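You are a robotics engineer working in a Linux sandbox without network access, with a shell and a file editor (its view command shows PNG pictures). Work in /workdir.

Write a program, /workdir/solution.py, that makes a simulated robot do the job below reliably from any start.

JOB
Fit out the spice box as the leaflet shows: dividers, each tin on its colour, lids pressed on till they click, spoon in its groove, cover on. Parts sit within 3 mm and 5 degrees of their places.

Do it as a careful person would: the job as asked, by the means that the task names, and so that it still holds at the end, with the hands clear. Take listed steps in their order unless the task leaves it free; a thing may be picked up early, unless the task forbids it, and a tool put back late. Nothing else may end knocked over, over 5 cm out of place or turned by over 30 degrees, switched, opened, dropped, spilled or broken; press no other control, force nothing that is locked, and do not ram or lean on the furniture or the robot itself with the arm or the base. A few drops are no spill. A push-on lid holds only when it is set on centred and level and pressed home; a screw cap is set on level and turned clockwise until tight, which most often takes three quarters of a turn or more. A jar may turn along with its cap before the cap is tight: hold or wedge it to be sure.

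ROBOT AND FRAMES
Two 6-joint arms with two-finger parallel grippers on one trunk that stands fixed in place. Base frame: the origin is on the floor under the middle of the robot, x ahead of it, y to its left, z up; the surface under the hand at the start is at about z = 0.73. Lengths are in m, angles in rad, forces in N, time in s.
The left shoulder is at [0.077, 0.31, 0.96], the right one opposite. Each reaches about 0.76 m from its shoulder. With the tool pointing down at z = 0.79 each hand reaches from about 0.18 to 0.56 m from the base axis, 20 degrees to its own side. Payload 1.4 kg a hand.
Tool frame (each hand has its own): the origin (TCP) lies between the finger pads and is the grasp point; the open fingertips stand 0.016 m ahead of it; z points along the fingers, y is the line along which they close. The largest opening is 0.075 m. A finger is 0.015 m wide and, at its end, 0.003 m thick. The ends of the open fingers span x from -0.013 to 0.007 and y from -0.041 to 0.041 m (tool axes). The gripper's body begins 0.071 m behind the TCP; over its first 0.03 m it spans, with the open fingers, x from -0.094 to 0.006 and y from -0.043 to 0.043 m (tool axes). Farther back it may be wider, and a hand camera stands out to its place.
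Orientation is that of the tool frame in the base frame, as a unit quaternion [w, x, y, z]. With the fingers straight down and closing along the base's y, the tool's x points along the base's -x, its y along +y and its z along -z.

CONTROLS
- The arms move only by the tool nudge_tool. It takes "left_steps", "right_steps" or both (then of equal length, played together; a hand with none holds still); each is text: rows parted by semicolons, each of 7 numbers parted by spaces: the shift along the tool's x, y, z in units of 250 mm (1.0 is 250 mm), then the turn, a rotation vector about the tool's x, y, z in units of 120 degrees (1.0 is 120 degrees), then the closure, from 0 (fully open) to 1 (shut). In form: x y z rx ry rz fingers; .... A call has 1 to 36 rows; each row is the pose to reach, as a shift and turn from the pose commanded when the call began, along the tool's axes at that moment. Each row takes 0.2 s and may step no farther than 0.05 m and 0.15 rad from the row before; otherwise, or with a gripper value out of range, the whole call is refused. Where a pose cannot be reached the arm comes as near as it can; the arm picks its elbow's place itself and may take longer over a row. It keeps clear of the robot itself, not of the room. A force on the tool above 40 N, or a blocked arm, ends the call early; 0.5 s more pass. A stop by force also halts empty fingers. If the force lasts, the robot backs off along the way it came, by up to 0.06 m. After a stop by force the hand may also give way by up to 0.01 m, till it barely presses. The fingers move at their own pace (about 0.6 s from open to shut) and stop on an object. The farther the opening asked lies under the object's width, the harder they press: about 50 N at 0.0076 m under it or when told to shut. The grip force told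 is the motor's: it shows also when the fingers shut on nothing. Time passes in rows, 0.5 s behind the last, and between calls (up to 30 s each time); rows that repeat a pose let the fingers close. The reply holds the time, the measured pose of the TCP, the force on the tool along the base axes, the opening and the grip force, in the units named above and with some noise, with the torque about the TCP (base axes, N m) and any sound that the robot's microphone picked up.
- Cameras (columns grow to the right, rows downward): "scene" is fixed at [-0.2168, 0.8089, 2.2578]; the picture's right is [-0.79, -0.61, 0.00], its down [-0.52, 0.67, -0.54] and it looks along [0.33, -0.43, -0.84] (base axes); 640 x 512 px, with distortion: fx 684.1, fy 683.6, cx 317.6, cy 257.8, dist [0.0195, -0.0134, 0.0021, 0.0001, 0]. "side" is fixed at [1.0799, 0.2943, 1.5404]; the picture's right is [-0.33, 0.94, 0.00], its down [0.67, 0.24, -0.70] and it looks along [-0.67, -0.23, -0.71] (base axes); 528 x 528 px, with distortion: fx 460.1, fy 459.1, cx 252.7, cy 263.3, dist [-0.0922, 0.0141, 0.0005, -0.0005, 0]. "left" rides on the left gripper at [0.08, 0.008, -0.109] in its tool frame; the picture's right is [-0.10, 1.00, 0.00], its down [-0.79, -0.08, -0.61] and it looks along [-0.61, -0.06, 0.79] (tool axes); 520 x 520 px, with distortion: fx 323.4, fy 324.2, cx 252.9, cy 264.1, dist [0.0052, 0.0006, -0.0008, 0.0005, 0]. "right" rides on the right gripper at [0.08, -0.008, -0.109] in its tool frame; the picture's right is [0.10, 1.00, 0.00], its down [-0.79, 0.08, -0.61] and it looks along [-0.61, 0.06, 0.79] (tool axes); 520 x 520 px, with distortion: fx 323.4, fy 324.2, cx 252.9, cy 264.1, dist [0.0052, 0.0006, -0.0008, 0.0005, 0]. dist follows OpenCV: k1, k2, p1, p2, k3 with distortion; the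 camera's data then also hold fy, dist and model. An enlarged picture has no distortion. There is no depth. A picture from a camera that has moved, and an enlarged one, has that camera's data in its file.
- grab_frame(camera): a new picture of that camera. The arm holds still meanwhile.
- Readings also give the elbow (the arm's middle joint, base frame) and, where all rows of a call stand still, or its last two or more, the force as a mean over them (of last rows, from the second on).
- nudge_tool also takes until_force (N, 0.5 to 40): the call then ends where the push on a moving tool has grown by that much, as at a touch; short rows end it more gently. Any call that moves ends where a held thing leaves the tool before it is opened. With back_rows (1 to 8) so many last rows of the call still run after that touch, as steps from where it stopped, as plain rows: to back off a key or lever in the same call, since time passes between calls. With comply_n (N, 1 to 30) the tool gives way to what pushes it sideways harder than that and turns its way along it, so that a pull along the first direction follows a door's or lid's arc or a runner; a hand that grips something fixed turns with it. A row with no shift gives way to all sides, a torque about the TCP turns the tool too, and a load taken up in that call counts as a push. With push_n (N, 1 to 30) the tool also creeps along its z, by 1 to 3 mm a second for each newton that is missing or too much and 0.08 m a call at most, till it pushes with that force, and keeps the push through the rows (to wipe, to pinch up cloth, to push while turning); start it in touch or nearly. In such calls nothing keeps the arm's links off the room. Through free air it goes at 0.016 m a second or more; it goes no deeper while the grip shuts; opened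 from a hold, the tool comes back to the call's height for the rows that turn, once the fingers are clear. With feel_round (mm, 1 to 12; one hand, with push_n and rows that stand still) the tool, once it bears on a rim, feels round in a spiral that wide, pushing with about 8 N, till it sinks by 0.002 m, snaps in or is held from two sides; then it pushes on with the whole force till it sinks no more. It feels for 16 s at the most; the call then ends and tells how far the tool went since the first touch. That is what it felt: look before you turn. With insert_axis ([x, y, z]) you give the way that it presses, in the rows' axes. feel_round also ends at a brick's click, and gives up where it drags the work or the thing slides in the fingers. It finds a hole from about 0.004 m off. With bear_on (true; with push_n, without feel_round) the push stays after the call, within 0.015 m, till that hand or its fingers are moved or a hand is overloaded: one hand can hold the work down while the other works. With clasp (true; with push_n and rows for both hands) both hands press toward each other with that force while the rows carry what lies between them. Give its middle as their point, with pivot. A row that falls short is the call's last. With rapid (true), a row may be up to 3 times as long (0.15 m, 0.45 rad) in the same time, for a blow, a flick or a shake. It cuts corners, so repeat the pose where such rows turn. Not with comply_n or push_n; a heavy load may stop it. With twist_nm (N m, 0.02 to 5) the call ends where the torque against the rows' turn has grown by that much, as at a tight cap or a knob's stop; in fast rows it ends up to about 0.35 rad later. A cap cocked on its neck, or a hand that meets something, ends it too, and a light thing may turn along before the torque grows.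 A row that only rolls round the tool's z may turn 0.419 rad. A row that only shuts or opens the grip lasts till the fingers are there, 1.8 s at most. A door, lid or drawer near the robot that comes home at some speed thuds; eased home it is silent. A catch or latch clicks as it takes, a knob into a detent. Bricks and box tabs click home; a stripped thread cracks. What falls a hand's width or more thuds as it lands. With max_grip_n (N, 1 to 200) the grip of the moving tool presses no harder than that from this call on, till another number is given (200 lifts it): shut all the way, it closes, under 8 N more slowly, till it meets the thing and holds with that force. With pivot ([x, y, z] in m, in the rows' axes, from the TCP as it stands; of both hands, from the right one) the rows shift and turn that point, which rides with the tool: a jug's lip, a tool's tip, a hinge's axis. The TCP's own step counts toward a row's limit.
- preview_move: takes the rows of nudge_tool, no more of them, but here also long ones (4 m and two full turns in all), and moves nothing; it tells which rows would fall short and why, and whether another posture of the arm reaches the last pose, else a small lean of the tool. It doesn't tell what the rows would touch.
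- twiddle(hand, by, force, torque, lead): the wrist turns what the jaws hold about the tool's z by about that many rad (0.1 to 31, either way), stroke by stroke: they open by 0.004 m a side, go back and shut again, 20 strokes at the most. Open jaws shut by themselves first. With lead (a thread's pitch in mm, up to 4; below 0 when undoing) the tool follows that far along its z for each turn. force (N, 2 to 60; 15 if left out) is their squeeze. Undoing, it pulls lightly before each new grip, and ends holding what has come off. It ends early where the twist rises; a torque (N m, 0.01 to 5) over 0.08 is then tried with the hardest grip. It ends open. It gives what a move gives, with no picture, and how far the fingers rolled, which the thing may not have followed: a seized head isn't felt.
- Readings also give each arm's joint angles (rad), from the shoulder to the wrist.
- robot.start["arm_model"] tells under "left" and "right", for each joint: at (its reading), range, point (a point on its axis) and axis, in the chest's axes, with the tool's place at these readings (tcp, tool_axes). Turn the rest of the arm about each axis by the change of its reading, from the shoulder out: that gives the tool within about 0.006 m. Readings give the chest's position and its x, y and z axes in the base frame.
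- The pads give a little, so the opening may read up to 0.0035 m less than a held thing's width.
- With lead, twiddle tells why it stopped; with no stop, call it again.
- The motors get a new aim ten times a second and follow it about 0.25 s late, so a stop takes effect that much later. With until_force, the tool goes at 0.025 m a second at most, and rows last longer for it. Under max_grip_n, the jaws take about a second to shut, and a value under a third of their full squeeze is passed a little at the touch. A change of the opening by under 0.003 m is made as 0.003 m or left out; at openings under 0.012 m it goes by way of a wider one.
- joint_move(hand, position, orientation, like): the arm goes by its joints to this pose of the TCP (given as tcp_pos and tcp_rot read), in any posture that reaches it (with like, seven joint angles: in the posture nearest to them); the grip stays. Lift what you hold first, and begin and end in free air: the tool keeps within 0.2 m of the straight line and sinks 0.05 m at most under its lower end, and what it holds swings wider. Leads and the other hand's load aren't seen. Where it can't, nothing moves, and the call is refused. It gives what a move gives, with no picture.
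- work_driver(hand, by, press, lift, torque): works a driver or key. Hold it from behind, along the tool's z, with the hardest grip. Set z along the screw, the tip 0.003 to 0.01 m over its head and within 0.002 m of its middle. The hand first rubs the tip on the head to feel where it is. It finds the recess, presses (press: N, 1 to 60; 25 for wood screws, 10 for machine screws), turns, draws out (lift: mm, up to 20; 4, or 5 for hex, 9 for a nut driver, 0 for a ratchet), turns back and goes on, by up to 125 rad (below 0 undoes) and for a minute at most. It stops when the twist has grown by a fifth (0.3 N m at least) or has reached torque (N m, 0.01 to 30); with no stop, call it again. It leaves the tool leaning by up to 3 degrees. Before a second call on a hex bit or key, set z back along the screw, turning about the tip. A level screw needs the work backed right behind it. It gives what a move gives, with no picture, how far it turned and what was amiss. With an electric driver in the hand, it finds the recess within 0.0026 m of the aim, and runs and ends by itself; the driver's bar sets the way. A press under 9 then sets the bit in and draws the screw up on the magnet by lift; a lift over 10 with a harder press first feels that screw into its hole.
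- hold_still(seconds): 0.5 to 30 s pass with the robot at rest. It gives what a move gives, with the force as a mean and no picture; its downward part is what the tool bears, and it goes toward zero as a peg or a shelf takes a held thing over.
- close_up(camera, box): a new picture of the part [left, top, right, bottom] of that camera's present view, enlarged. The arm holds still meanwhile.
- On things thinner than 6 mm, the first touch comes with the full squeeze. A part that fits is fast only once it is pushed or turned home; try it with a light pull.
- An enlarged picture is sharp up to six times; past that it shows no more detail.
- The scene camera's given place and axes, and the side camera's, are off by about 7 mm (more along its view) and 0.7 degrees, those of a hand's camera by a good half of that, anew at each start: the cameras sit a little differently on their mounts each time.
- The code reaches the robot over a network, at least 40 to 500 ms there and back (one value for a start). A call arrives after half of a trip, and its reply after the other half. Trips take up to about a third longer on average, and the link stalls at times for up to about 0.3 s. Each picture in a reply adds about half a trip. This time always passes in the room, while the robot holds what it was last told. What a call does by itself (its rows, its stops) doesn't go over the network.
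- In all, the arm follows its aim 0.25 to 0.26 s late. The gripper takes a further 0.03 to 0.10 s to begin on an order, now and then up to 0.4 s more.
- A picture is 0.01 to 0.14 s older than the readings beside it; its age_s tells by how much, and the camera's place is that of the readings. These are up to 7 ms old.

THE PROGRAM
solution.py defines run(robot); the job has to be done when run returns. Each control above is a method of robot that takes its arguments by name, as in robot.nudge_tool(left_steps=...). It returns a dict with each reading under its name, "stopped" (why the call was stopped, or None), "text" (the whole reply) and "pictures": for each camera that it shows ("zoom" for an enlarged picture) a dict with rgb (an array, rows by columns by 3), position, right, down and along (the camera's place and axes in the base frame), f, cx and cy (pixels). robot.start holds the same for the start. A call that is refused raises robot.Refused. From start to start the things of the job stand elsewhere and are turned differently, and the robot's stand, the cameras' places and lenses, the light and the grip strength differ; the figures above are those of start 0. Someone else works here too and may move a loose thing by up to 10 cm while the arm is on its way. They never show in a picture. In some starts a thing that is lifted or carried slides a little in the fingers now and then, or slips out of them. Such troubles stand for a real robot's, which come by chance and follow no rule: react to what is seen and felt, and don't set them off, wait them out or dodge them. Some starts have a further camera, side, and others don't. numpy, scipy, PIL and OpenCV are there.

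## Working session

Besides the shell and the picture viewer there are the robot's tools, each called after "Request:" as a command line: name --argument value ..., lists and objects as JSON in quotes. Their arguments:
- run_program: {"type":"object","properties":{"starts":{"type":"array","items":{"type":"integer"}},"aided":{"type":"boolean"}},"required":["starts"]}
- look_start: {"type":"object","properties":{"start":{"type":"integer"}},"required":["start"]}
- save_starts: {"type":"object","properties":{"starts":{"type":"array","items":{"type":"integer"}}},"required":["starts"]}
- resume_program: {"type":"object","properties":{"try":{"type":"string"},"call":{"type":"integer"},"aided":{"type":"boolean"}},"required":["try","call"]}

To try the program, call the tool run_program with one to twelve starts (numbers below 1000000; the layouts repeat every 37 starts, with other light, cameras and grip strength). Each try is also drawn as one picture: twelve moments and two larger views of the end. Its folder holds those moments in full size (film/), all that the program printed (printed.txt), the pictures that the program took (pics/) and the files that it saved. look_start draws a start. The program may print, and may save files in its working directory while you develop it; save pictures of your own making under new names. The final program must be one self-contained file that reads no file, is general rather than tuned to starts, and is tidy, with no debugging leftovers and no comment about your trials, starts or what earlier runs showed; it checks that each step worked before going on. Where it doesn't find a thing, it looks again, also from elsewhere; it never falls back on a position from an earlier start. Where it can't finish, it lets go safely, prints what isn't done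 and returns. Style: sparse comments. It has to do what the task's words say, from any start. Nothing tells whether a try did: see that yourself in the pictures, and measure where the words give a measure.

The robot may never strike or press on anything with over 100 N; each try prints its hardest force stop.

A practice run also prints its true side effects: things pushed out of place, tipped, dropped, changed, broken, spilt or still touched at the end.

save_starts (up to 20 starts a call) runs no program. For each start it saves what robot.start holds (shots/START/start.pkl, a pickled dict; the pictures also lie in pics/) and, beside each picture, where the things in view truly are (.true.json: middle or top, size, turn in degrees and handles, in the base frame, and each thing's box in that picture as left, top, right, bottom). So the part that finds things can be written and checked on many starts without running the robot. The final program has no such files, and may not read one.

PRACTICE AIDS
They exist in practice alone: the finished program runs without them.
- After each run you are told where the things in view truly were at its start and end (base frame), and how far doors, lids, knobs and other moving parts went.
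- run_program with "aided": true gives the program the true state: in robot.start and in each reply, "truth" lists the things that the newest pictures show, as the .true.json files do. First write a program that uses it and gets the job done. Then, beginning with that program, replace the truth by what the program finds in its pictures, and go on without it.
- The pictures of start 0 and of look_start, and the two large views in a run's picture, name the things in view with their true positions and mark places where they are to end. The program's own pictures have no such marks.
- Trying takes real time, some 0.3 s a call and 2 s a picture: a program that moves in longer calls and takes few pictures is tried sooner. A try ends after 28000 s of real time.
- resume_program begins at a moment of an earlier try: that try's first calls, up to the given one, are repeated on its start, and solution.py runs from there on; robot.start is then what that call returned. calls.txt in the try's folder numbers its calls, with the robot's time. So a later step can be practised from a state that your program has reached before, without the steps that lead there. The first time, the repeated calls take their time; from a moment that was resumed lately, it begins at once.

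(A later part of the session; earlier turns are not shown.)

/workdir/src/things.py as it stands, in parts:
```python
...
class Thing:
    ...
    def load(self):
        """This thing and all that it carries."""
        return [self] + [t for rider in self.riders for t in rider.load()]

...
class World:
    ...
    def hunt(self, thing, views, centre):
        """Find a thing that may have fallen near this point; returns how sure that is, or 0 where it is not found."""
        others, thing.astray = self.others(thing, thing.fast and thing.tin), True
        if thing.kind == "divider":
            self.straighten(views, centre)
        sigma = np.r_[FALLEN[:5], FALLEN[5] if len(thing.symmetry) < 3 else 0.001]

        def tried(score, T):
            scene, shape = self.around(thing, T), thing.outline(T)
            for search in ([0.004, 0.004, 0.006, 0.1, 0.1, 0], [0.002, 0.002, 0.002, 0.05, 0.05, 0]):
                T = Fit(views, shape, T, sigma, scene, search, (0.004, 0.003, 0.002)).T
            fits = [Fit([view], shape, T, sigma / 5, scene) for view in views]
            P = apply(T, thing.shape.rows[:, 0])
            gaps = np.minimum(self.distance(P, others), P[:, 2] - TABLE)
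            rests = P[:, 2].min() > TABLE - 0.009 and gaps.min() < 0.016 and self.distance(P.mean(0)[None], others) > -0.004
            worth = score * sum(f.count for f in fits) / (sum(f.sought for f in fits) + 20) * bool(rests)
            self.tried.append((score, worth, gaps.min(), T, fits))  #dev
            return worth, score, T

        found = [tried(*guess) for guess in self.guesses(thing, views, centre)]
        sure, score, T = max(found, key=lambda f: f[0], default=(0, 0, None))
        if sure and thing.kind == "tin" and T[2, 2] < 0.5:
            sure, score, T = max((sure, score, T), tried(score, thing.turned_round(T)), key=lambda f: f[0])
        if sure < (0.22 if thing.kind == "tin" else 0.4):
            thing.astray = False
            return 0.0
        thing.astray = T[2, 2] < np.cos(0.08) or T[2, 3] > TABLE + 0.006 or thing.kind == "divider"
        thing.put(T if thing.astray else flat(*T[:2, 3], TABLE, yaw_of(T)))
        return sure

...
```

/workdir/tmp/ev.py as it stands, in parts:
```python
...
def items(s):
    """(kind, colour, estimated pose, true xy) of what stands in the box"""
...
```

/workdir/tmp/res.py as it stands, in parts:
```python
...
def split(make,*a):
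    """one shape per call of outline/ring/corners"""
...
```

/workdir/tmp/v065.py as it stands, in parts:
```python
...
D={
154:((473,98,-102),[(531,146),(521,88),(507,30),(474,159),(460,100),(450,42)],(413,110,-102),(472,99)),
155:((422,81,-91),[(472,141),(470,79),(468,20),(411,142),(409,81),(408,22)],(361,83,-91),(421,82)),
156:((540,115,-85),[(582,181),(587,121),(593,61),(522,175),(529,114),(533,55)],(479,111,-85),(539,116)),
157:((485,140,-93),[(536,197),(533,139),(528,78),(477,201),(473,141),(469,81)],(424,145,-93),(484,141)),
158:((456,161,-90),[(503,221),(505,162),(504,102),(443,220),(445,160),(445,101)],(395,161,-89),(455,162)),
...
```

```bash
cd /workdir && cat tmp/v062.py | cut -c1-300; ./py tmp/v065.py; ./py tmp/v062.py; ls runs/065_start163 | grep -v '^d0' ; tail -40 runs/065_start163/notes.txt | cut -c1-260
```

```text
import numpy as np
D={
142:((419,202,-177),[(481,156),(422,154),(361,152),(479,218),(419,214),(359,211)],(417,264,-177),(420,203)),
144:((409,168,89),[(361,109),(361,170),(361,229),(419,108),(421,169),(420,227)],(470,166,89),(410,167)),
145:((477,90,-90),[(523,149),(523,90),(524,30),(465,149),(466,90),(465,31)],(416,89,-90),(476,91)),
146:((468,82,-80),[(504,152),(515,91),(524,32),(445,140),(456,82),(467,22)],(408,73,-80),(466,83)),
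147:((487,177,1),[(425,223),(485,224),(546,227),(427,164),(486,165),(548,167)],(488,115,1),(486,176)),
148:((515,132,-97),[(570,187),(562,125),(556,66),(511,193),(503,133),(496,73)],(455,140,-97),(514,133)),
149:((448,74,-177),[(512,29),(451,24),(390,24),(507,89),(447,86),(387,84)],(445,135,-177),(449,75)),
150:((377,140,-90),[(425,200),(424,140),(424,80),(365,201),(365,139),(364,81)],(317,140,-90),(376,141)),
151:((477,90,-90),[(524,148),(523,90),(523,29),(466,149),(465,90),(465,31)],(416,92,-90),(476,91)),
152:((484,146,-81),[(522,211),(532,151),(541,93),(462,202),(472,142),(481,84)],(423,136,-81),(483,147)),
153:((473,160,-96),[(529,215),(520,155),(514,95),(467,221),(461,161),(455,101)],(412,166,-96),(472,161)),
}
S=[(-60,30),(0,30),(60,30),(-60,-30),(0,-30),(60,-30)]
for k,(b,t,s,c) in D.items():
    a=np.radians(b[2]);R=np.array([[np.cos(a),-np.sin(a)],[np.sin(a),np.cos(a)]])
    P=lambda p:np.array(b[:2])+R@(np.array(p)+[0,18.25])
    print(k,[None if q is None else round(float(np.linalg.norm(P(p)-q)),1) for p,q in zip(S,t)],'spoon',round(float(np.linalg.norm(P((0,-79))-s[:2])),1),s[2]-b[2],'cover',round(float(np.hypot(c[0]-b[0],c[1]-b[1])),1))
for k,(b,t,s,c) in D.items():
    a=np.radians(b[2]);R=np.array([[np.cos(a),-np.sin(a)],[np.sin(a),np.cos(a)]])
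    print(k,[None if q is None else tuple(np.round(R.T@(np.array(q)-b[:2])-[0,18.25]-p,1).tolist()) for p,q in zip(S,t)])
154 [1.8, 0.8, 1.0, 0.1, 1.6, 1.0] spoon 0.9 0 cover 1.4
155 [1.1, 1.2, 1.2, 0.9, 1.3, 1.4] spoon 1.0 0 cover 1.4
156 [2.2, 2.1, 1.6, 1.6, 0.7, 1.0] spoon 1.4 0 cover 1.4
157 [0.5, 1.5, 2.1, 0.8, 0.5, 1.2] spoon 1.9 0 cover 1.4
158 [1.2, 1.2, 1.0, 1.6, 1.2, 0.8] spoon 0.2 1 cover 1.4
159 [1.4, 0.8, 1.2, 1.2, 1.4, 2.0] spoon 1.9 0 cover 1.0
160 [2.6, 0.2, 1.7, 2.2, 0.5, 1.1] spoon 0.5 0 cover 1.0
161 [1.1, 0.8, 0.9, 0.8, 1.4, 1.7] spoon 0.2 0 cover 1.0
162 [0.7, 0.0, 0.4, 0.6, 0.4, 1.7] spoon 0.7 0 cover 1.4
163 [1.8, 2.8, 1.8, 1.5, 1.1, 3.0] spoon 1.4 1 cover 1.4
164 [1.0, 1.0, 0.4, 1.6, 0.4, 1.4] spoon 0.5 0 cover 1.4
165 [1.4, 1.0, 1.3, 0.4, 0.8, 0.6] spoon 2.7 0 cover 1.0
154 [(1.0, -1.5), (-0.2, 0.8), (-0.6, -0.9), (0.1, 0.0), (0.7, -1.4), (-0.4, 0.9)]
155 [(-0.9, 0.7), (1.2, -0.2), (0.2, -1.2), (-0.8, -0.3), (0.2, -1.2), (-0.8, -1.2)]
156 [(-2.1, -0.7), (-1.9, -0.9), (-1.6, -0.2), (-1.3, -1.0), (0.0, 0.7), (-0.8, -0.5)]
157 [(0.4, -0.3), (-1.5, -0.3), (-0.3, -2.1), (-0.5, 0.6), (-0.4, -0.3), (-0.2, -1.1)]
158 [(0.0, -1.2), (-1.0, 0.8), (-1.0, -0.3), (1.0, -1.2), (1.0, 0.8), (0.0, 0.7)]
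159 [(-0.1, -1.4), (-0.4, -0.7), (0.1, -1.2), (-1.2, 0.2), (0.2, -1.4), (0.7, -1.8)]
160 [(-0.9, -2.5), (-0.1, 0.1), (-1.7, 0.0), (-1.1, -1.9), (-0.5, -0.3), (1.1, 0.2)]
161 [(-1.1, -0.3), (0.2, 0.8), (-0.9, -0.1), (-0.4, -0.7), (-0.6, -1.2), (1.7, 0.1)]
162 [(0.7, -0.2), (-0.0, 0.0), (0.3, 0.3), (-0.0, -0.6), (0.3, -0.3), (-1.5, 0.8)]
163 [(-1.8, 0.2), (-2.6, 1.0), (0.6, 1.6), (-1.0, -1.0), (-0.8, 0.8), (-1.5, 2.6)]
164 [(0.5, 0.8), (0.1, -1.0), (0.3, 0.3), (0.1, -1.6), (0.3, -0.3), (-1.4, -0.2)]
165 [(-1.3, -0.4), (0.1, -1.0), (1.2, 0.4), (-0.1, 0.4), (-0.7, -0.4), (0.6, 0.0)]
142 [1.1, 0.5, 1.5, 1.3, 0.7, 0.7] spoon 1.8 0 cover 1.4
144 [1.3, 1.2, 0.8, 0.7, 1.2, 2.0] spoon 1.0 0 cover 1.4
145 [2.5, 2.2, 1.2, 1.0, 0.8, 1.0] spoon 1.0 0 cover 1.4
146 [2.8, 0.8, 2.1, 1.4, 2.1, 1.1] spoon 1.6 0 cover 2.2
147 [1.7, 1.7, 0.7, 0.3, 1.2, 1.1] spoon 1.3 0 cover 1.4
148 [1.3, 1.4, 0.7, 0.4, 0.5, 0.9] spoon 0.7 0 cover 1.4
149 [1.6, 1.9, 1.5, 0.3, 0.5, 1.5] spoon 0.4 0 cover 1.4
150 [0.2, 1.2, 1.2, 1.0, 1.0, 1.6] spoon 0.8 0 cover 1.4
151 [2.4, 2.2, 2.5, 1.2, 0.2, 1.0] spoon 2.0 0 cover 1.4
152 [1.8, 2.6, 1.3, 1.7, 2.2, 1.2] spoon 1.1 0 cover 1.4
153 [1.8, 1.0, 0.8, 0.6, 0.4, 0.6] spoon 0.7 0 cover 1.4
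142 [(0.5, 0.9), (-0.5, -0.2), (0.5, -1.4), (-0.8, -1.1), (-0.6, -0.2), (-0.6, -0.4)]
144 [(0.2, -1.3), (1.2, -0.2), (0.2, 0.8), (0.2, 0.7), (1.2, -0.2), (-0.8, 1.8)]
145 [(1.0, -2.2), (0.0, -2.2), (0.0, -1.3), (1.0, -0.2), (-0.0, 0.8), (-1.0, -0.3)]
146 [(-2.7, -0.6), (-0.7, -0.4), (-1.0, -1.8), (-1.1, -0.8), (-2.1, -0.1), (-1.1, 0.3)]
147 [(-1.2, -1.2), (-1.2, -1.2), (-0.1, 0.7), (-0.2, -0.2), (-1.2, -0.2), (0.8, 0.7)]
148 [(-1.3, -0.4), (1.2, -0.7), (0.5, 0.5), (-0.1, 0.3), (0.5, -0.3), (0.9, 0.1)]
149 [(-1.6, 0.0), (-0.4, 1.8), (0.5, -1.4), (0.3, -0.1), (0.4, -0.3), (0.4, -1.4)]
150 [(0.0, -0.2), (0.0, -1.2), (0.0, -1.3), (-1.0, -0.2), (1.0, -0.2), (-1.0, -1.3)]
151 [(2.0, -1.2), (0.0, -2.2), (1.0, -2.3), (1.0, 0.8), (-0.0, -0.2), (-1.0, -0.3)]
152 [(1.7, -0.5), (2.6, -0.1), (1.3, -0.2), (1.2, -1.2), (2.1, -0.7), (0.8, -0.9)]
153 [(-0.6, 1.7), (0.1, -1.0), (0.4, -0.7), (-0.0, -0.6), (0.3, -0.3), (0.6, 0.0)]
calls.txt
film
film.png
hunt.pkl
log.pkl
notes.txt
pics
printed.txt
rec.pkl
solution.py
  obs -1.1 -1.8 -0.3 0.1 0.9 -0.2 | 0.78/105 1.8 -0.2 1.1 0.0 0.1 0.1 | 0.63/374 0.1 0.0 0.1 0.1 -0.0 -0.0 0.84/290 -0.0 -0.0 -0.1 -0.0 -0.0 0.0 | F 0.2 c 634
   trimmed 6
  obs 0.4 1.2 -0.1 0.9 0.2 0.2 | 0.80/108 1.8 -0.3 1.2 0.1 0.0 0.1 | 0.60/352 -0.1 -0.1 0.0 0.0 0.0 0.0 0.83/307 0.4 0.5 1.0 0.1 -0.1 -0.0 | F 0.6 c 642
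   trimmed 12
  obs -0.9 0.7 -0.0 1.1 0.3 0.0 | 0.82/111 1.9 -0.2 1.1 0.2 -0.0 0.1 | 0.62/366 0.1 0.1 0.1 0.0 0.0 -0.0 0.84/293 0.9 -0.1 -0.1 0.0 0.0 -0.1 | F 0.0 c 656
  rests -0.5 1.3 -0.4 0.9 -0.0 -0.0 | 0.92/176 | 0.61/357 0.0 0.1 0.1 0.0 0.0 -0.0 0.85/333 -1.4 -0.3 0.1 -0.0 -0.0 0.1 c 660
   self/others 0.79/152:-1.4,-0.3 0.94/174:1.0,0.6 0.82/159:-1.5,0.6 0.81/96:-0.9,1.1 0.77/139:-0.1,-0.4 0.65/108:-0.4,-1.0
spoon left final cost 0.27 lean 0 bend 2.31 1.35 t 1151.9 call 661
 one 0.94/116 4.5 -2.2 -4.0 0.3 -2.4 1.9
 seen 0.62/231 3.6 -1.6 -1.2 3.3 0.5 1.9 z 0.4 c 667
 seen 0.65/77 0.2 -1.3 -1.2 -0.0 -0.0 -0.4 z -0.9 c 669
 down 5.5 [-0.5, -0.6, 2.1]
 trim 0 -0.1 -0.3 -5.5 -0.1
  feel 5.5 [-0.5, -0.6, 2.1]
  feel 3.0 [-0.4, 1.3, 3.1]
  feel 1.7 [-0.2, -0.3, 2.9]
  feel 0.4 [-2.0, -0.2, 12.7]
 grip 0.0048 58.2
  obs -6.6 2.2 64.1 -0.0 1.5 0.5 | 0.64/95 -1.8 -0.2 1.4 -0.1 1.7 -0.1 | 0.80/509 1.9 -0.6 0.5 0.2 0.2 -0.1 0.57/342 -1.3 0.6 0.5 0.3 0.0 -0.2 | F 2.0 c 677
  obs -1.7 0.6 28.2 -0.0 0.1 0.0 | 0.73/109 -1.7 0.1 1.8 -0.2 1.7 -0.0 | 0.57/292 0.1 0.2 -0.0 0.1 -0.0 -0.1 0.88/423 0.2 0.2 0.2 -0.0 -0.0 0.1 | F 1.6 c 680
  obs 0.8 0.3 11.7 -0.0 -0.4 -0.0 | 0.67/95 -1.8 0.1 1.9 -0.2 1.6 -0.0 | 0.55/278 -0.0 0.0 0.0 0.1 -0.0 0.0 0.88/369 0.3 -0.0 -0.0 0.0 0.0 -0.0 | F 0.1 c 683
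  obs 1.7 0.4 1.6 -0.0 -1.3 -0.0 | 0.72/100 -1.2 0.1 1.7 -0.4 0.6 0.0 | 0.54/270 -0.0 0.1 0.1 0.1 0.0 -0.1 0.90/343 0.0 -0.1 0.1 -0.0 0.0 0.1 | F 1.4 c 686
   trimmed 1
  obs -0.7 0.3 2.7 -0.0 0.5 0.1 | 0.71/101 -1.7 0.2 2.4 -0.5 1.9 0.1 | 0.58/288 -0.0 -0.1 0.1 0.1 0.0 0.0 0.90/356 0.1 0.2 0.7 0.0 -0.0 0.0 | F -2.5 c 689
  rests -0.6 0.3 0.3 0.6 0.1 -0.0 | 0.86/205 | 0.56/323 0.0 -0.2 0.0 -0.0 0.0 0.2 0.86/453 -1.5 0.4 0.1 0.0 -0.0 -0.0 c 693
   self/others 0.86/204:-0.5,0.3 0.78/151:1.0,0.6 0.63/121:-1.5,0.5 0.40/38:-1.4,-0.3 0.89/152:-1.0,1.3 0.75/145:-0.0,-0.1 0.65/70:-0.6,-0.6
cover left final cost 0.23 lean 0 bend 1.01 1.07 t 1200.5 call 694
 seen 0.92/347 1.6 -0.5 -1.1 0.2 -0.1 0.3 z 0.2 c 696
 seen 0.94/305 0.2 0.0 0.1 0.1 -0.0 -0.0 z 0.3 c 698
 down 1.0 [0.7, 0.1, 2.0]
 trim 3 0.7 -0.3 1.2 -0.1
 grip 0.023 57.6
  obs -4.5 2.2 59.2 -0.2 1.0 -1.1 | 0.79/298 -1.3 2.2 -1.3 -0.4 0.3 -0.3 | F -1.0 c 706
  box  0.72/896 -1.2 0.4 -1.2 -0.3 -0.1 0.2 0.43/268 0.2 0.3 0.0 -0.0 0.0 -0.0
  obs 1.4 8.3 41.5 -2.8 3.2 -0.3 | 0.86/402 -0.4 2.2 0.3 0.3 -0.3 0.2 | F -3.2 c 708
  obs 2.4 1.0 24.5 -3.5 3.8 -0.1 | 0.76/410 -0.6 -0.3 -0.9 -0.2 0.0 -0.0 | F -2.6 c 710
  obs 3.5 0.5 9.5 -3.7 3.0 0.1 | 0.77/409 1.3 -0.9 -0.1 -0.1 -0.9 0.1 | F -3.6 c 712
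  obs 1.5 0.3 6.2 -2.0 2.6 -0.1 | 0.76/410 3.3 0.1 -0.3 0.2 -0.4 -0.3 | F -3.6 c 714
  obs -3.2 0.3 0.3 1.3 -0.0 -0.1 | 0.77/418 -0.6 -0.7 0.0 -0.1 -0.0 -0.0 | F -2.5 c 716
  obs -3.1 0.4 -1.7 0.0 -0.0 -0.1 | 0.77/444 0.1 -0.0 -2.0 -1.3 0.0 -0.0 | F -2.7 c 719
```

```bash
cd /workdir && cat > tmp/cmp065.py <<'E'
import sys,pickle,glob,numpy as np
sys.path.insert(0,'/workdir/src')
src=open('tmp/v065.py').read().split('exec')[0]; exec(src)
S=[(-60,30),(0,30),(60,30),(-60,-30),(0,-30),(60,-30)]
names=['green','yellow','red','purple','black','blue']
E=[];M=[]
for k,(b,t,s,c) in D.items():
    f=open(f'runs/065_start{k}/rec.pkl','rb'); R=[]
    while True:
        try: R.append(pickle.load(f))
        except EOFError: break
    last=[r for r in R if r[2]=='spoon'][-1][-1]
    a=np.radians(b[2]);Rm=np.array([[np.cos(a),-np.sin(a)],[np.sin(a),np.cos(a)]])
    row=[]
    for n,p,q in zip(names,S,t):
        tr=Rm.T@(np.array(q)-b[:2])-[0,18.25]-p
        m=last['lid of the %s tin'%n][0][:2,3]*1e3-p
        E.append(tr-m);M.append(m); row.append('%.1f,%.1f|%.1f,%.1f'%(*m,*tr))
    print(k,'  '.join(row))
E=np.array(E);M=np.array(M)
print('err mean',E.mean(0),'sd',E.std(0)); print('meas mean',M.mean(0),'sd',M.std(0)); print(np.sort(np.hypot(*M.T)).round(1))
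print(E.reshape(-1,6,2).mean(0).round(2))
print('sd within run',(E.reshape(-1,6,2)-E.reshape(-1,6,2).mean(1,keepdims=True)).std((0,1))*(6/5)**.5)
E
./py tmp/cmp065.py; for k in 154 155 156 157 158 159 160 161 162 163 164 165; do echo $k $(grep -c inside runs/065_start$k/notes.txt) $(grep -c TROUBLE runs/065_start$k/notes.txt) $(tail -1 runs/065_start$k/calls.txt | cut -c1-40); done
```

```text
154 1.1,-1.9|1.0,-1.5  -0.2,0.4|-0.2,0.8  -0.2,-1.1|-0.6,-0.9  0.7,-0.5|0.1,0.0  0.4,-1.7|0.7,-1.4  -0.2,-0.0|-0.4,0.9
155 -0.5,0.3|-0.9,0.7  1.0,-0.5|1.2,-0.2  0.4,-1.1|0.2,-1.2  -1.0,-0.6|-0.8,-0.3  0.4,-1.2|0.2,-1.2  -0.9,-0.5|-0.8,-1.2
156 -0.6,-1.3|-2.1,-0.7  -0.5,-1.0|-1.9,-0.9  -1.0,-1.0|-1.6,-0.2  -1.1,-1.3|-1.3,-1.0  0.8,0.4|0.0,0.7  -0.6,-0.9|-0.8,-0.5
157 0.6,-0.7|0.4,-0.3  -1.0,0.1|-1.5,-0.3  -0.2,-1.4|-0.3,-2.1  0.3,0.7|-0.5,0.6  -0.4,-0.2|-0.4,-0.3  -0.3,-0.4|-0.2,-1.1
158 0.6,-0.9|0.0,-1.2  0.1,-0.4|-1.0,0.8  -0.3,-1.7|-1.0,-0.3  0.8,-0.8|1.0,-1.2  1.0,0.9|1.0,0.8  -0.3,-0.4|0.0,0.7
159 -0.5,-1.4|-0.1,-1.4  -0.8,-0.0|-0.4,-0.7  -0.5,-0.4|0.1,-1.2  -1.2,0.5|-1.2,0.2  0.6,-1.0|0.2,-1.4  0.8,-0.7|0.7,-1.8
160 -0.7,-1.6|-0.9,-2.5  0.1,0.5|-0.1,0.1  -0.4,-1.0|-1.7,0.0  -1.1,-0.9|-1.1,-1.9  -1.3,-0.3|-0.5,-0.3  0.1,0.3|1.1,0.2
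161 -0.1,-0.2|-1.1,-0.3  1.7,0.6|0.2,0.8  -0.7,-0.1|-0.9,-0.1  0.2,-1.0|-0.4,-0.7  0.5,-1.5|-0.6,-1.2  1.0,0.8|1.7,0.1
162 1.1,-0.8|0.7,-0.2  -0.4,-0.9|-0.0,0.0  0.4,-0.0|0.3,0.3  0.4,-1.4|-0.0,-0.6  0.5,-0.8|0.3,-0.3  -1.7,0.9|-1.5,0.8
163 -1.4,-0.3|-1.8,0.2  -1.5,0.6|-2.6,1.0  1.0,0.6|0.6,1.6  -0.4,-1.0|-1.0,-1.0  -0.1,-0.4|-0.8,0.8  -0.9,1.1|-1.5,2.6
164 0.9,1.1|0.5,0.8  0.7,-0.6|0.1,-1.0  0.2,0.0|0.3,0.3  1.5,-0.9|0.1,-1.6  0.9,0.1|0.3,-0.3  -1.1,-0.5|-1.4,-0.2
165 -0.2,-0.4|-1.3,-0.4  0.9,-0.5|0.1,-1.0  2.4,0.1|1.2,0.4  0.0,-0.1|-0.1,0.4  -0.4,-0.4|-0.7,-0.4  1.1,-0.5|0.6,0.0
err mean [-0.33071198  0.13282489] sd [0.53431346 0.58587602]
meas mean [ 0.00553145 -0.43208874] sd [0.82647438 0.7211712 ]
[0.1 0.2 0.2 0.2 0.3 0.4 0.4 0.4 0.4 0.5 0.5 0.5 0.5 0.5 0.6 0.6 0.6 0.7
 0.8 0.8 0.8 0.9 0.9 0.9 0.9 1.  1.  1.  1.  1.  1.  1.1 1.1 1.1 1.1 1.1
 1.1 1.1 1.1 1.1 1.1 1.2 1.2 1.2 1.2 1.3 1.3 1.3 1.3 1.3 1.4 1.4 1.4 1.4
 1.4 1.4 1.4 1.4 1.4 1.4 1.5 1.6 1.6 1.7 1.7 1.7 1.7 1.8 1.8 1.9 2.2 2.4]
[[-0.49  0.1 ]
 [-0.53  0.09]
 [-0.37  0.31]
 [-0.38  0.01]
 [-0.26  0.14]
 [ 0.03  0.13]]
sd within run [0.48741187 0.4804    ]
154 2 1 774 1303.4 s nudge_tool
155 0 0 695 1148.5 s nudge_tool
156 0 4 888 1728.2 s nudge_tool
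157 2 0 750 1268.6 s nudge_tool
158 0 0 732 1521.7 s nudge_tool
159 0 1 924 1617.4 s nudge_tool
160 4 3 796 1809.3 s nudge_tool
161 0 1 790 1454.2 s nudge_tool
162 1 1 756 1478.5 s nudge_tool
163 1 1 722 1255.5 s nudge_tool
164 0 3 682 1182.0 s nudge_tool
165 0 1 761 1381.6 s nudge_tool
```

```bash
cd /workdir && sed -i 's/if sure < (0.22 if thing.kind == "tin" else 0.4):/if sure < {"tin": 0.22, "divider": 0.46}.get(thing.kind, 0.4):/' src/things.py && grep -n '"divider": 0.46' src/things.py; cat pipeline.py; cat devkit.py; diff pipeline.py runs/065_start154/solution.py && echo same
```

```text
270:        if sure < {"tin": 0.22, "divider": 0.46}.get(thing.kind, 0.4):
import sys; sys.path.insert(0,'/workdir')
from devkit import *
from job import *
@harness
def run(R):
    J=begin(R)
    try: J.work()
    except Trouble as t: print('STOPPED',t)
    J.leave()
    print('left:',[t.name for t in J.world.todo()])
import sys; sys.path.insert(0,'/workdir'); sys.path.insert(0,'/workdir/src')
import pickle, time
class Rec:
    """logs every call"""
    def __init__(s,robot):
        s._r=robot; s.base=0; s.start=robot.start; s.Refused=robot.Refused
        s.log=[('start',{},{k:v for k,v in robot.start.items() if k!='pictures'},0)]; s.t0=time.time()
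    def __getattr__(s,name):
        def f(**k):
            r=getattr(s._r,name)(**k)
            s.log.append((name,k,{a:b for a,b in r.items() if a!='pictures'},time.time()-s.t0)); return r
        return f
    def count(s): return len(s.log)-1+s.base
    def save(s): pickle.dump(s.log,open('log.pkl','wb'))
import os, glob, traceback, numpy as np
np.set_printoptions(precision=1,suppress=True,linewidth=170)
def key(r): return '_'.join('%.4f'%v for v in [r['t']/100,*r['left_tcp_pos'],*r['right_tcp_pos']])
def checkpoint(job,name):
    """pickle the job with the number of calls made so far"""
    R=job.link.robot
    if R.log[-1][0] in('grab_frame','close_up'): job.link.call('hold_still',seconds=.5)
    job.debug=None; job.world.tried=[]
    if job.trip is not None: job.trip.views=None
    job.__dict__.pop('after',None)
    for a in job.arms:
        if a.lens is not None: a.lens=__import__('copy').copy(a.lens); a.lens.rgb=a.lens.img=a.lens.tones=a.lens.blocked=None
    job.link.robot=None; last=job.link.last; job.link.last={k:v for k,v in last.items() if k not in('pictures','truth')}
    n=len(R.log)-1+R.base; os.makedirs('/workdir/ck',exist_ok=True)
    pickle.dump((job,n,name),open(f'/workdir/ck/{key(last)}.pkl','wb')); job.link.robot=R; job.link.last=last
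    print(f'{name}@{n}',end=' ',flush=True)
def restore(R):
    if R.start['t']==0: return None
    vec=lambda k:np.array(k.split('_'),float); me=vec(key(R.start))
    f=min(glob.glob('/workdir/ck/*.pkl'),key=lambda f:np.linalg.norm(vec(os.path.basename(f)[:-4])-me)); print('restored, off by %.4f'%np.linalg.norm(vec(os.path.basename(f)[:-4])-me))
    job,R.base,name=pickle.load(open(f,'rb')); job.link.robot=R; job.link.last=R.start; job.stage=name; job.world.__dict__.setdefault('edge',job.world.__dict__.get('wall')); return job
def mm(d): return ' '.join(f'{v:.1f}' for v in np.r_[np.asarray(d[:3])*1e3,np.degrees(d[3:])])
def harness(f):
    def run(robot):
        R=Rec(robot)
        try: f(R)
        except Exception: print('\n'.join(traceback.format_exc().splitlines()[-7:]))
        finally: R.save()
    return run
def refresh(J):
    """take shapes, grasps and the like from the current code"""
    import job
    class S: start=J.start0; Refused=Exception
    N=job.Job(S())
    for a,b in zip(J.world.things,N.world.things):
        for k,v in b.__dict__.items():
            if k not in('T','done','riders','last','tin','fast','tries') and not (a.kind=='lid' and k in('seat','name')) or k not in a.__dict__: a.__dict__[k]=v
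    for a,b in [(J,N),(J.link,N.link),(J.world,N.world),*zip(J.arms,N.arms)]:
        for k,v in b.__dict__.items(): a.__dict__.setdefault(k,v)
    for a in J.arms:
        if a.lens is None: a.look()
def begin(R):
    import job
    J=restore(R)
    if J is None:
        J=job.Job(R); J.start0={k:v for k,v in R.start.items() if k not in('pictures','truth')}; J.survey(); checkpoint(J,'S')
    else: refresh(J)
    job.Job.after=lambda s,t: t.done and checkpoint(s,t.kind[0]+str(s.world.parts.index(t)))
    return J

def note(*words): print(*words,file=open('notes.txt','a'))
def snap(job,fits):
    import cv2
    from core import apply
    ims={}
    for f in fits:
        k=0
        for t in getattr(f,'traces',[]):
            im=ims.setdefault(id(t.view),np.ascontiguousarray((255*(t.view.img[:,:,::-1]/255)**.75).astype(np.uint8)))
            g=f.good[k:k+len(t.P)] if f.count else np.zeros(len(t.P),bool); k+=len(t.P)
            uv=t.view.project(apply(f.T,t.P)) if f is fits[-1] else t.uv
            for (u,v),ok in zip(np.rint(uv).astype(int),g):
                if 0<=v<im.shape[0] and 0<=u<im.shape[1]: im[v,u]=((0,255,0) if ok else (255,0,255)) if f is fits[-1] else ((255,255,0) if ok else (0,0,255))
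    if ims: cv2.imwrite('d%04d.png'%job.link.robot.count(),np.hstack([cv2.resize(i,(520,520)) for i in ims.values()]))
def which(R):
    d=[np.linalg.norm(np.r_[R.start['left_tcp_pos'],R.start['right_tcp_pos']]-v) for v in np.load('/workdir/tmp/homes.npy')]
    return int(np.argmin(d))
same
```

```bash
cd /workdir && for k in 154 156 159 160 161 162 163 164 165; do echo == $k; grep -B2 -A1 TROUBLE runs/065_start$k/notes.txt | cut -c1-170; done
```

```text
== 154
red tin right final cost 1.11 lean 25 bend 2.42 0.87 t 228.8 call 131
 seen 0.12/15 1.0 -6.4 -0.0 0.0 -0.0 0.0 z 0.6 c 134
TROUBLE the red tin is not where it was c 134
   guess 0.70 0.50 gap 8 [ 291.9 -159.     0.9] tilt 2 0.79/100 0.75/85
== 156
red tin right relay cost 1.00 lean 35 bend 0.80 1.89 t 303.1 call 152
 seen 0.11/14 11.9 -5.2 0.4 0.0 -0.0 0.0 z 0.4 c 155
TROUBLE the red tin is not where it was c 155
   guess 0.70 0.49 gap 9 [ 586.8 -413.4    1.5] tilt 0 0.74/87 0.79/98
--
 grip 0.0451 57.0
SHORT t: 441.7
TROUBLE the right hand has lost its hold c 214
  sync right True [1.  0.2 1.4 1.4 0.2 0.1]
--
 grip 0.0453 57.0
SHORT t: 574.5
TROUBLE the right hand has lost its hold c 280
  sync right True [0.3 0.8 0.1 0.7 0.2 0. ]
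--
 grip 0.0454 57.5
SHORT t: 745.8
TROUBLE the left hand has lost its hold c 369
  sync left True [0.2 0.8 0.2 0.6 0.1 0.2]
== 159
purple tin left final cost 0.31 lean 10 bend 0.96 1.04 t 666.2 call 400
 seen 0.06/7 -4.8 -7.7 0.1 -0.0 -0.0 -0.0 z 0.1 c 403
TROUBLE the purple tin is not where it was c 403
   guess 0.70 0.48 gap 7 [370.3  22.3  -0.5] tilt 0 0.79/98 0.68/71
== 160
  feel 5.6 [-1.0, -0.4, 10.2]
 grip 0.0 43.8
TROUBLE the spoon is not where it was c 649
  sync left True [0.7 0.6 1.4 2.5 1.5 2.3]
--
  feel 0.7 [-1.3, 1.3, 8.3]
 grip 0.0 44.2
TROUBLE the spoon is not where it was c 673
  sync left True [0.2 0.8 1.9 2.8 1.2 1.4]
--
 seen 0.75/89 -0.6 -0.7 -1.0 0.0 0.0 0.5 z 0.5 c 687
 down 10.7 [0.3, -1.3, 13.5]
TROUBLE a finger stands on something beside the spoon c 687
  sync left True [3.6 0.1 0.1 2.1 0.4 0.3]
== 161
lid of the blue tin left final cost 0.09 lean 0 bend 1.36 1.21 t 858.9 call 478
 seen 0.10/10 -10.1 -11.9 0.1 0.0 -0.0 0.0 z 0.1 c 481
TROUBLE the lid of the blue tin is not where it was c 481
   guess 0.70 0.64 gap 8 [334.7 -36.    0.7] tilt 3 1.00/101 1.00/100
== 162
green tin right relay cost 0.39 lean 25 bend 0.82 1.56 t 412.8 call 204
 seen 0.09/11 5.0 4.6 0.0 0.0 0.0 0.0 z 0.1 c 207
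TROUBLE the green tin is not where it was c 207
   guess 0.70 0.44 gap 9 [ 572.3 -107.7    2. ] tilt 0 0.64/81 0.73/91
== 163
black tin right relay cost 0.03 lean 5 bend 1.99 1.20 t 507.0 call 276
 seen 0.12/15 -3.3 7.6 -0.0 -0.0 0.0 -0.0 z -0.7 c 279
TROUBLE the black tin is not where it was c 279
   guess 0.70 0.39 gap 7 [314.5 -79.2   0.4] tilt 3 0.62/76 0.60/64
== 164
 seen 0.64/42 -0.8 -0.8 -0.4 0.0 -0.0 0.0 z 1.2 c 166
 seen 0.10/4 1.5 -3.0 0.0 0.0 0.0 -0.0 z 1.2 c 168
TROUBLE the yellow tin is not where it was c 168
   guess 0.70 0.38 gap 7 [195.7  18.4  -0.3] tilt 1 0.50/64 0.69/79
--
 seen 0.50/30 1.3 -0.7 -0.7 -0.0 -0.0 -0.0 z -0.7 c 175
 seen 0.03/1 0.9 0.4 0.0 -0.0 0.0 -0.0 z -0.7 c 177
TROUBLE the yellow tin is not where it was c 177
   guess 0.70 0.40 gap 7 [196.   18.1  -0.2] tilt 2 0.51/64 0.73/83
--
 seen 0.55/59 -0.6 0.9 0.3 0.0 0.0 0.0 z 0.3 c 184
 seen 0.39/34 -0.6 -0.6 -0.8 -0.0 -0.0 0.0 z -0.4 c 186
TROUBLE the yellow tin is not where it was c 186
   guess 0.70 0.40 gap 6 [194.9  18.3  -0.4] tilt 2 0.52/67 0.72/83
== 165
 one 0.80/99 2.7 -3.0 5.6 -1.2 5.0 -2.6
 seen 0.74/278 0.7 -2.7 3.7 -4.2 9.9 -2.7 z 7.1 c 695
TROUBLE a pose is out of the left arm's reach c 695
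spoon left final cost 1.70 lean 10 bend 1.91 0.81 t 1268.3 call 696
```

```bash
cd /workdir && ./py build.py && cp final.py solution.py && cp final.py tmp/final_v4.py && cp -r src src_v11 && grep -n 'tried0\|\.sure\b\|snap(\|pickle\|open(' solution.py; ./py -m pyflakes solution.py 2>&1 | head
```

```text
2699 lines; longest 129
python3.13: No module named pyflakes
```

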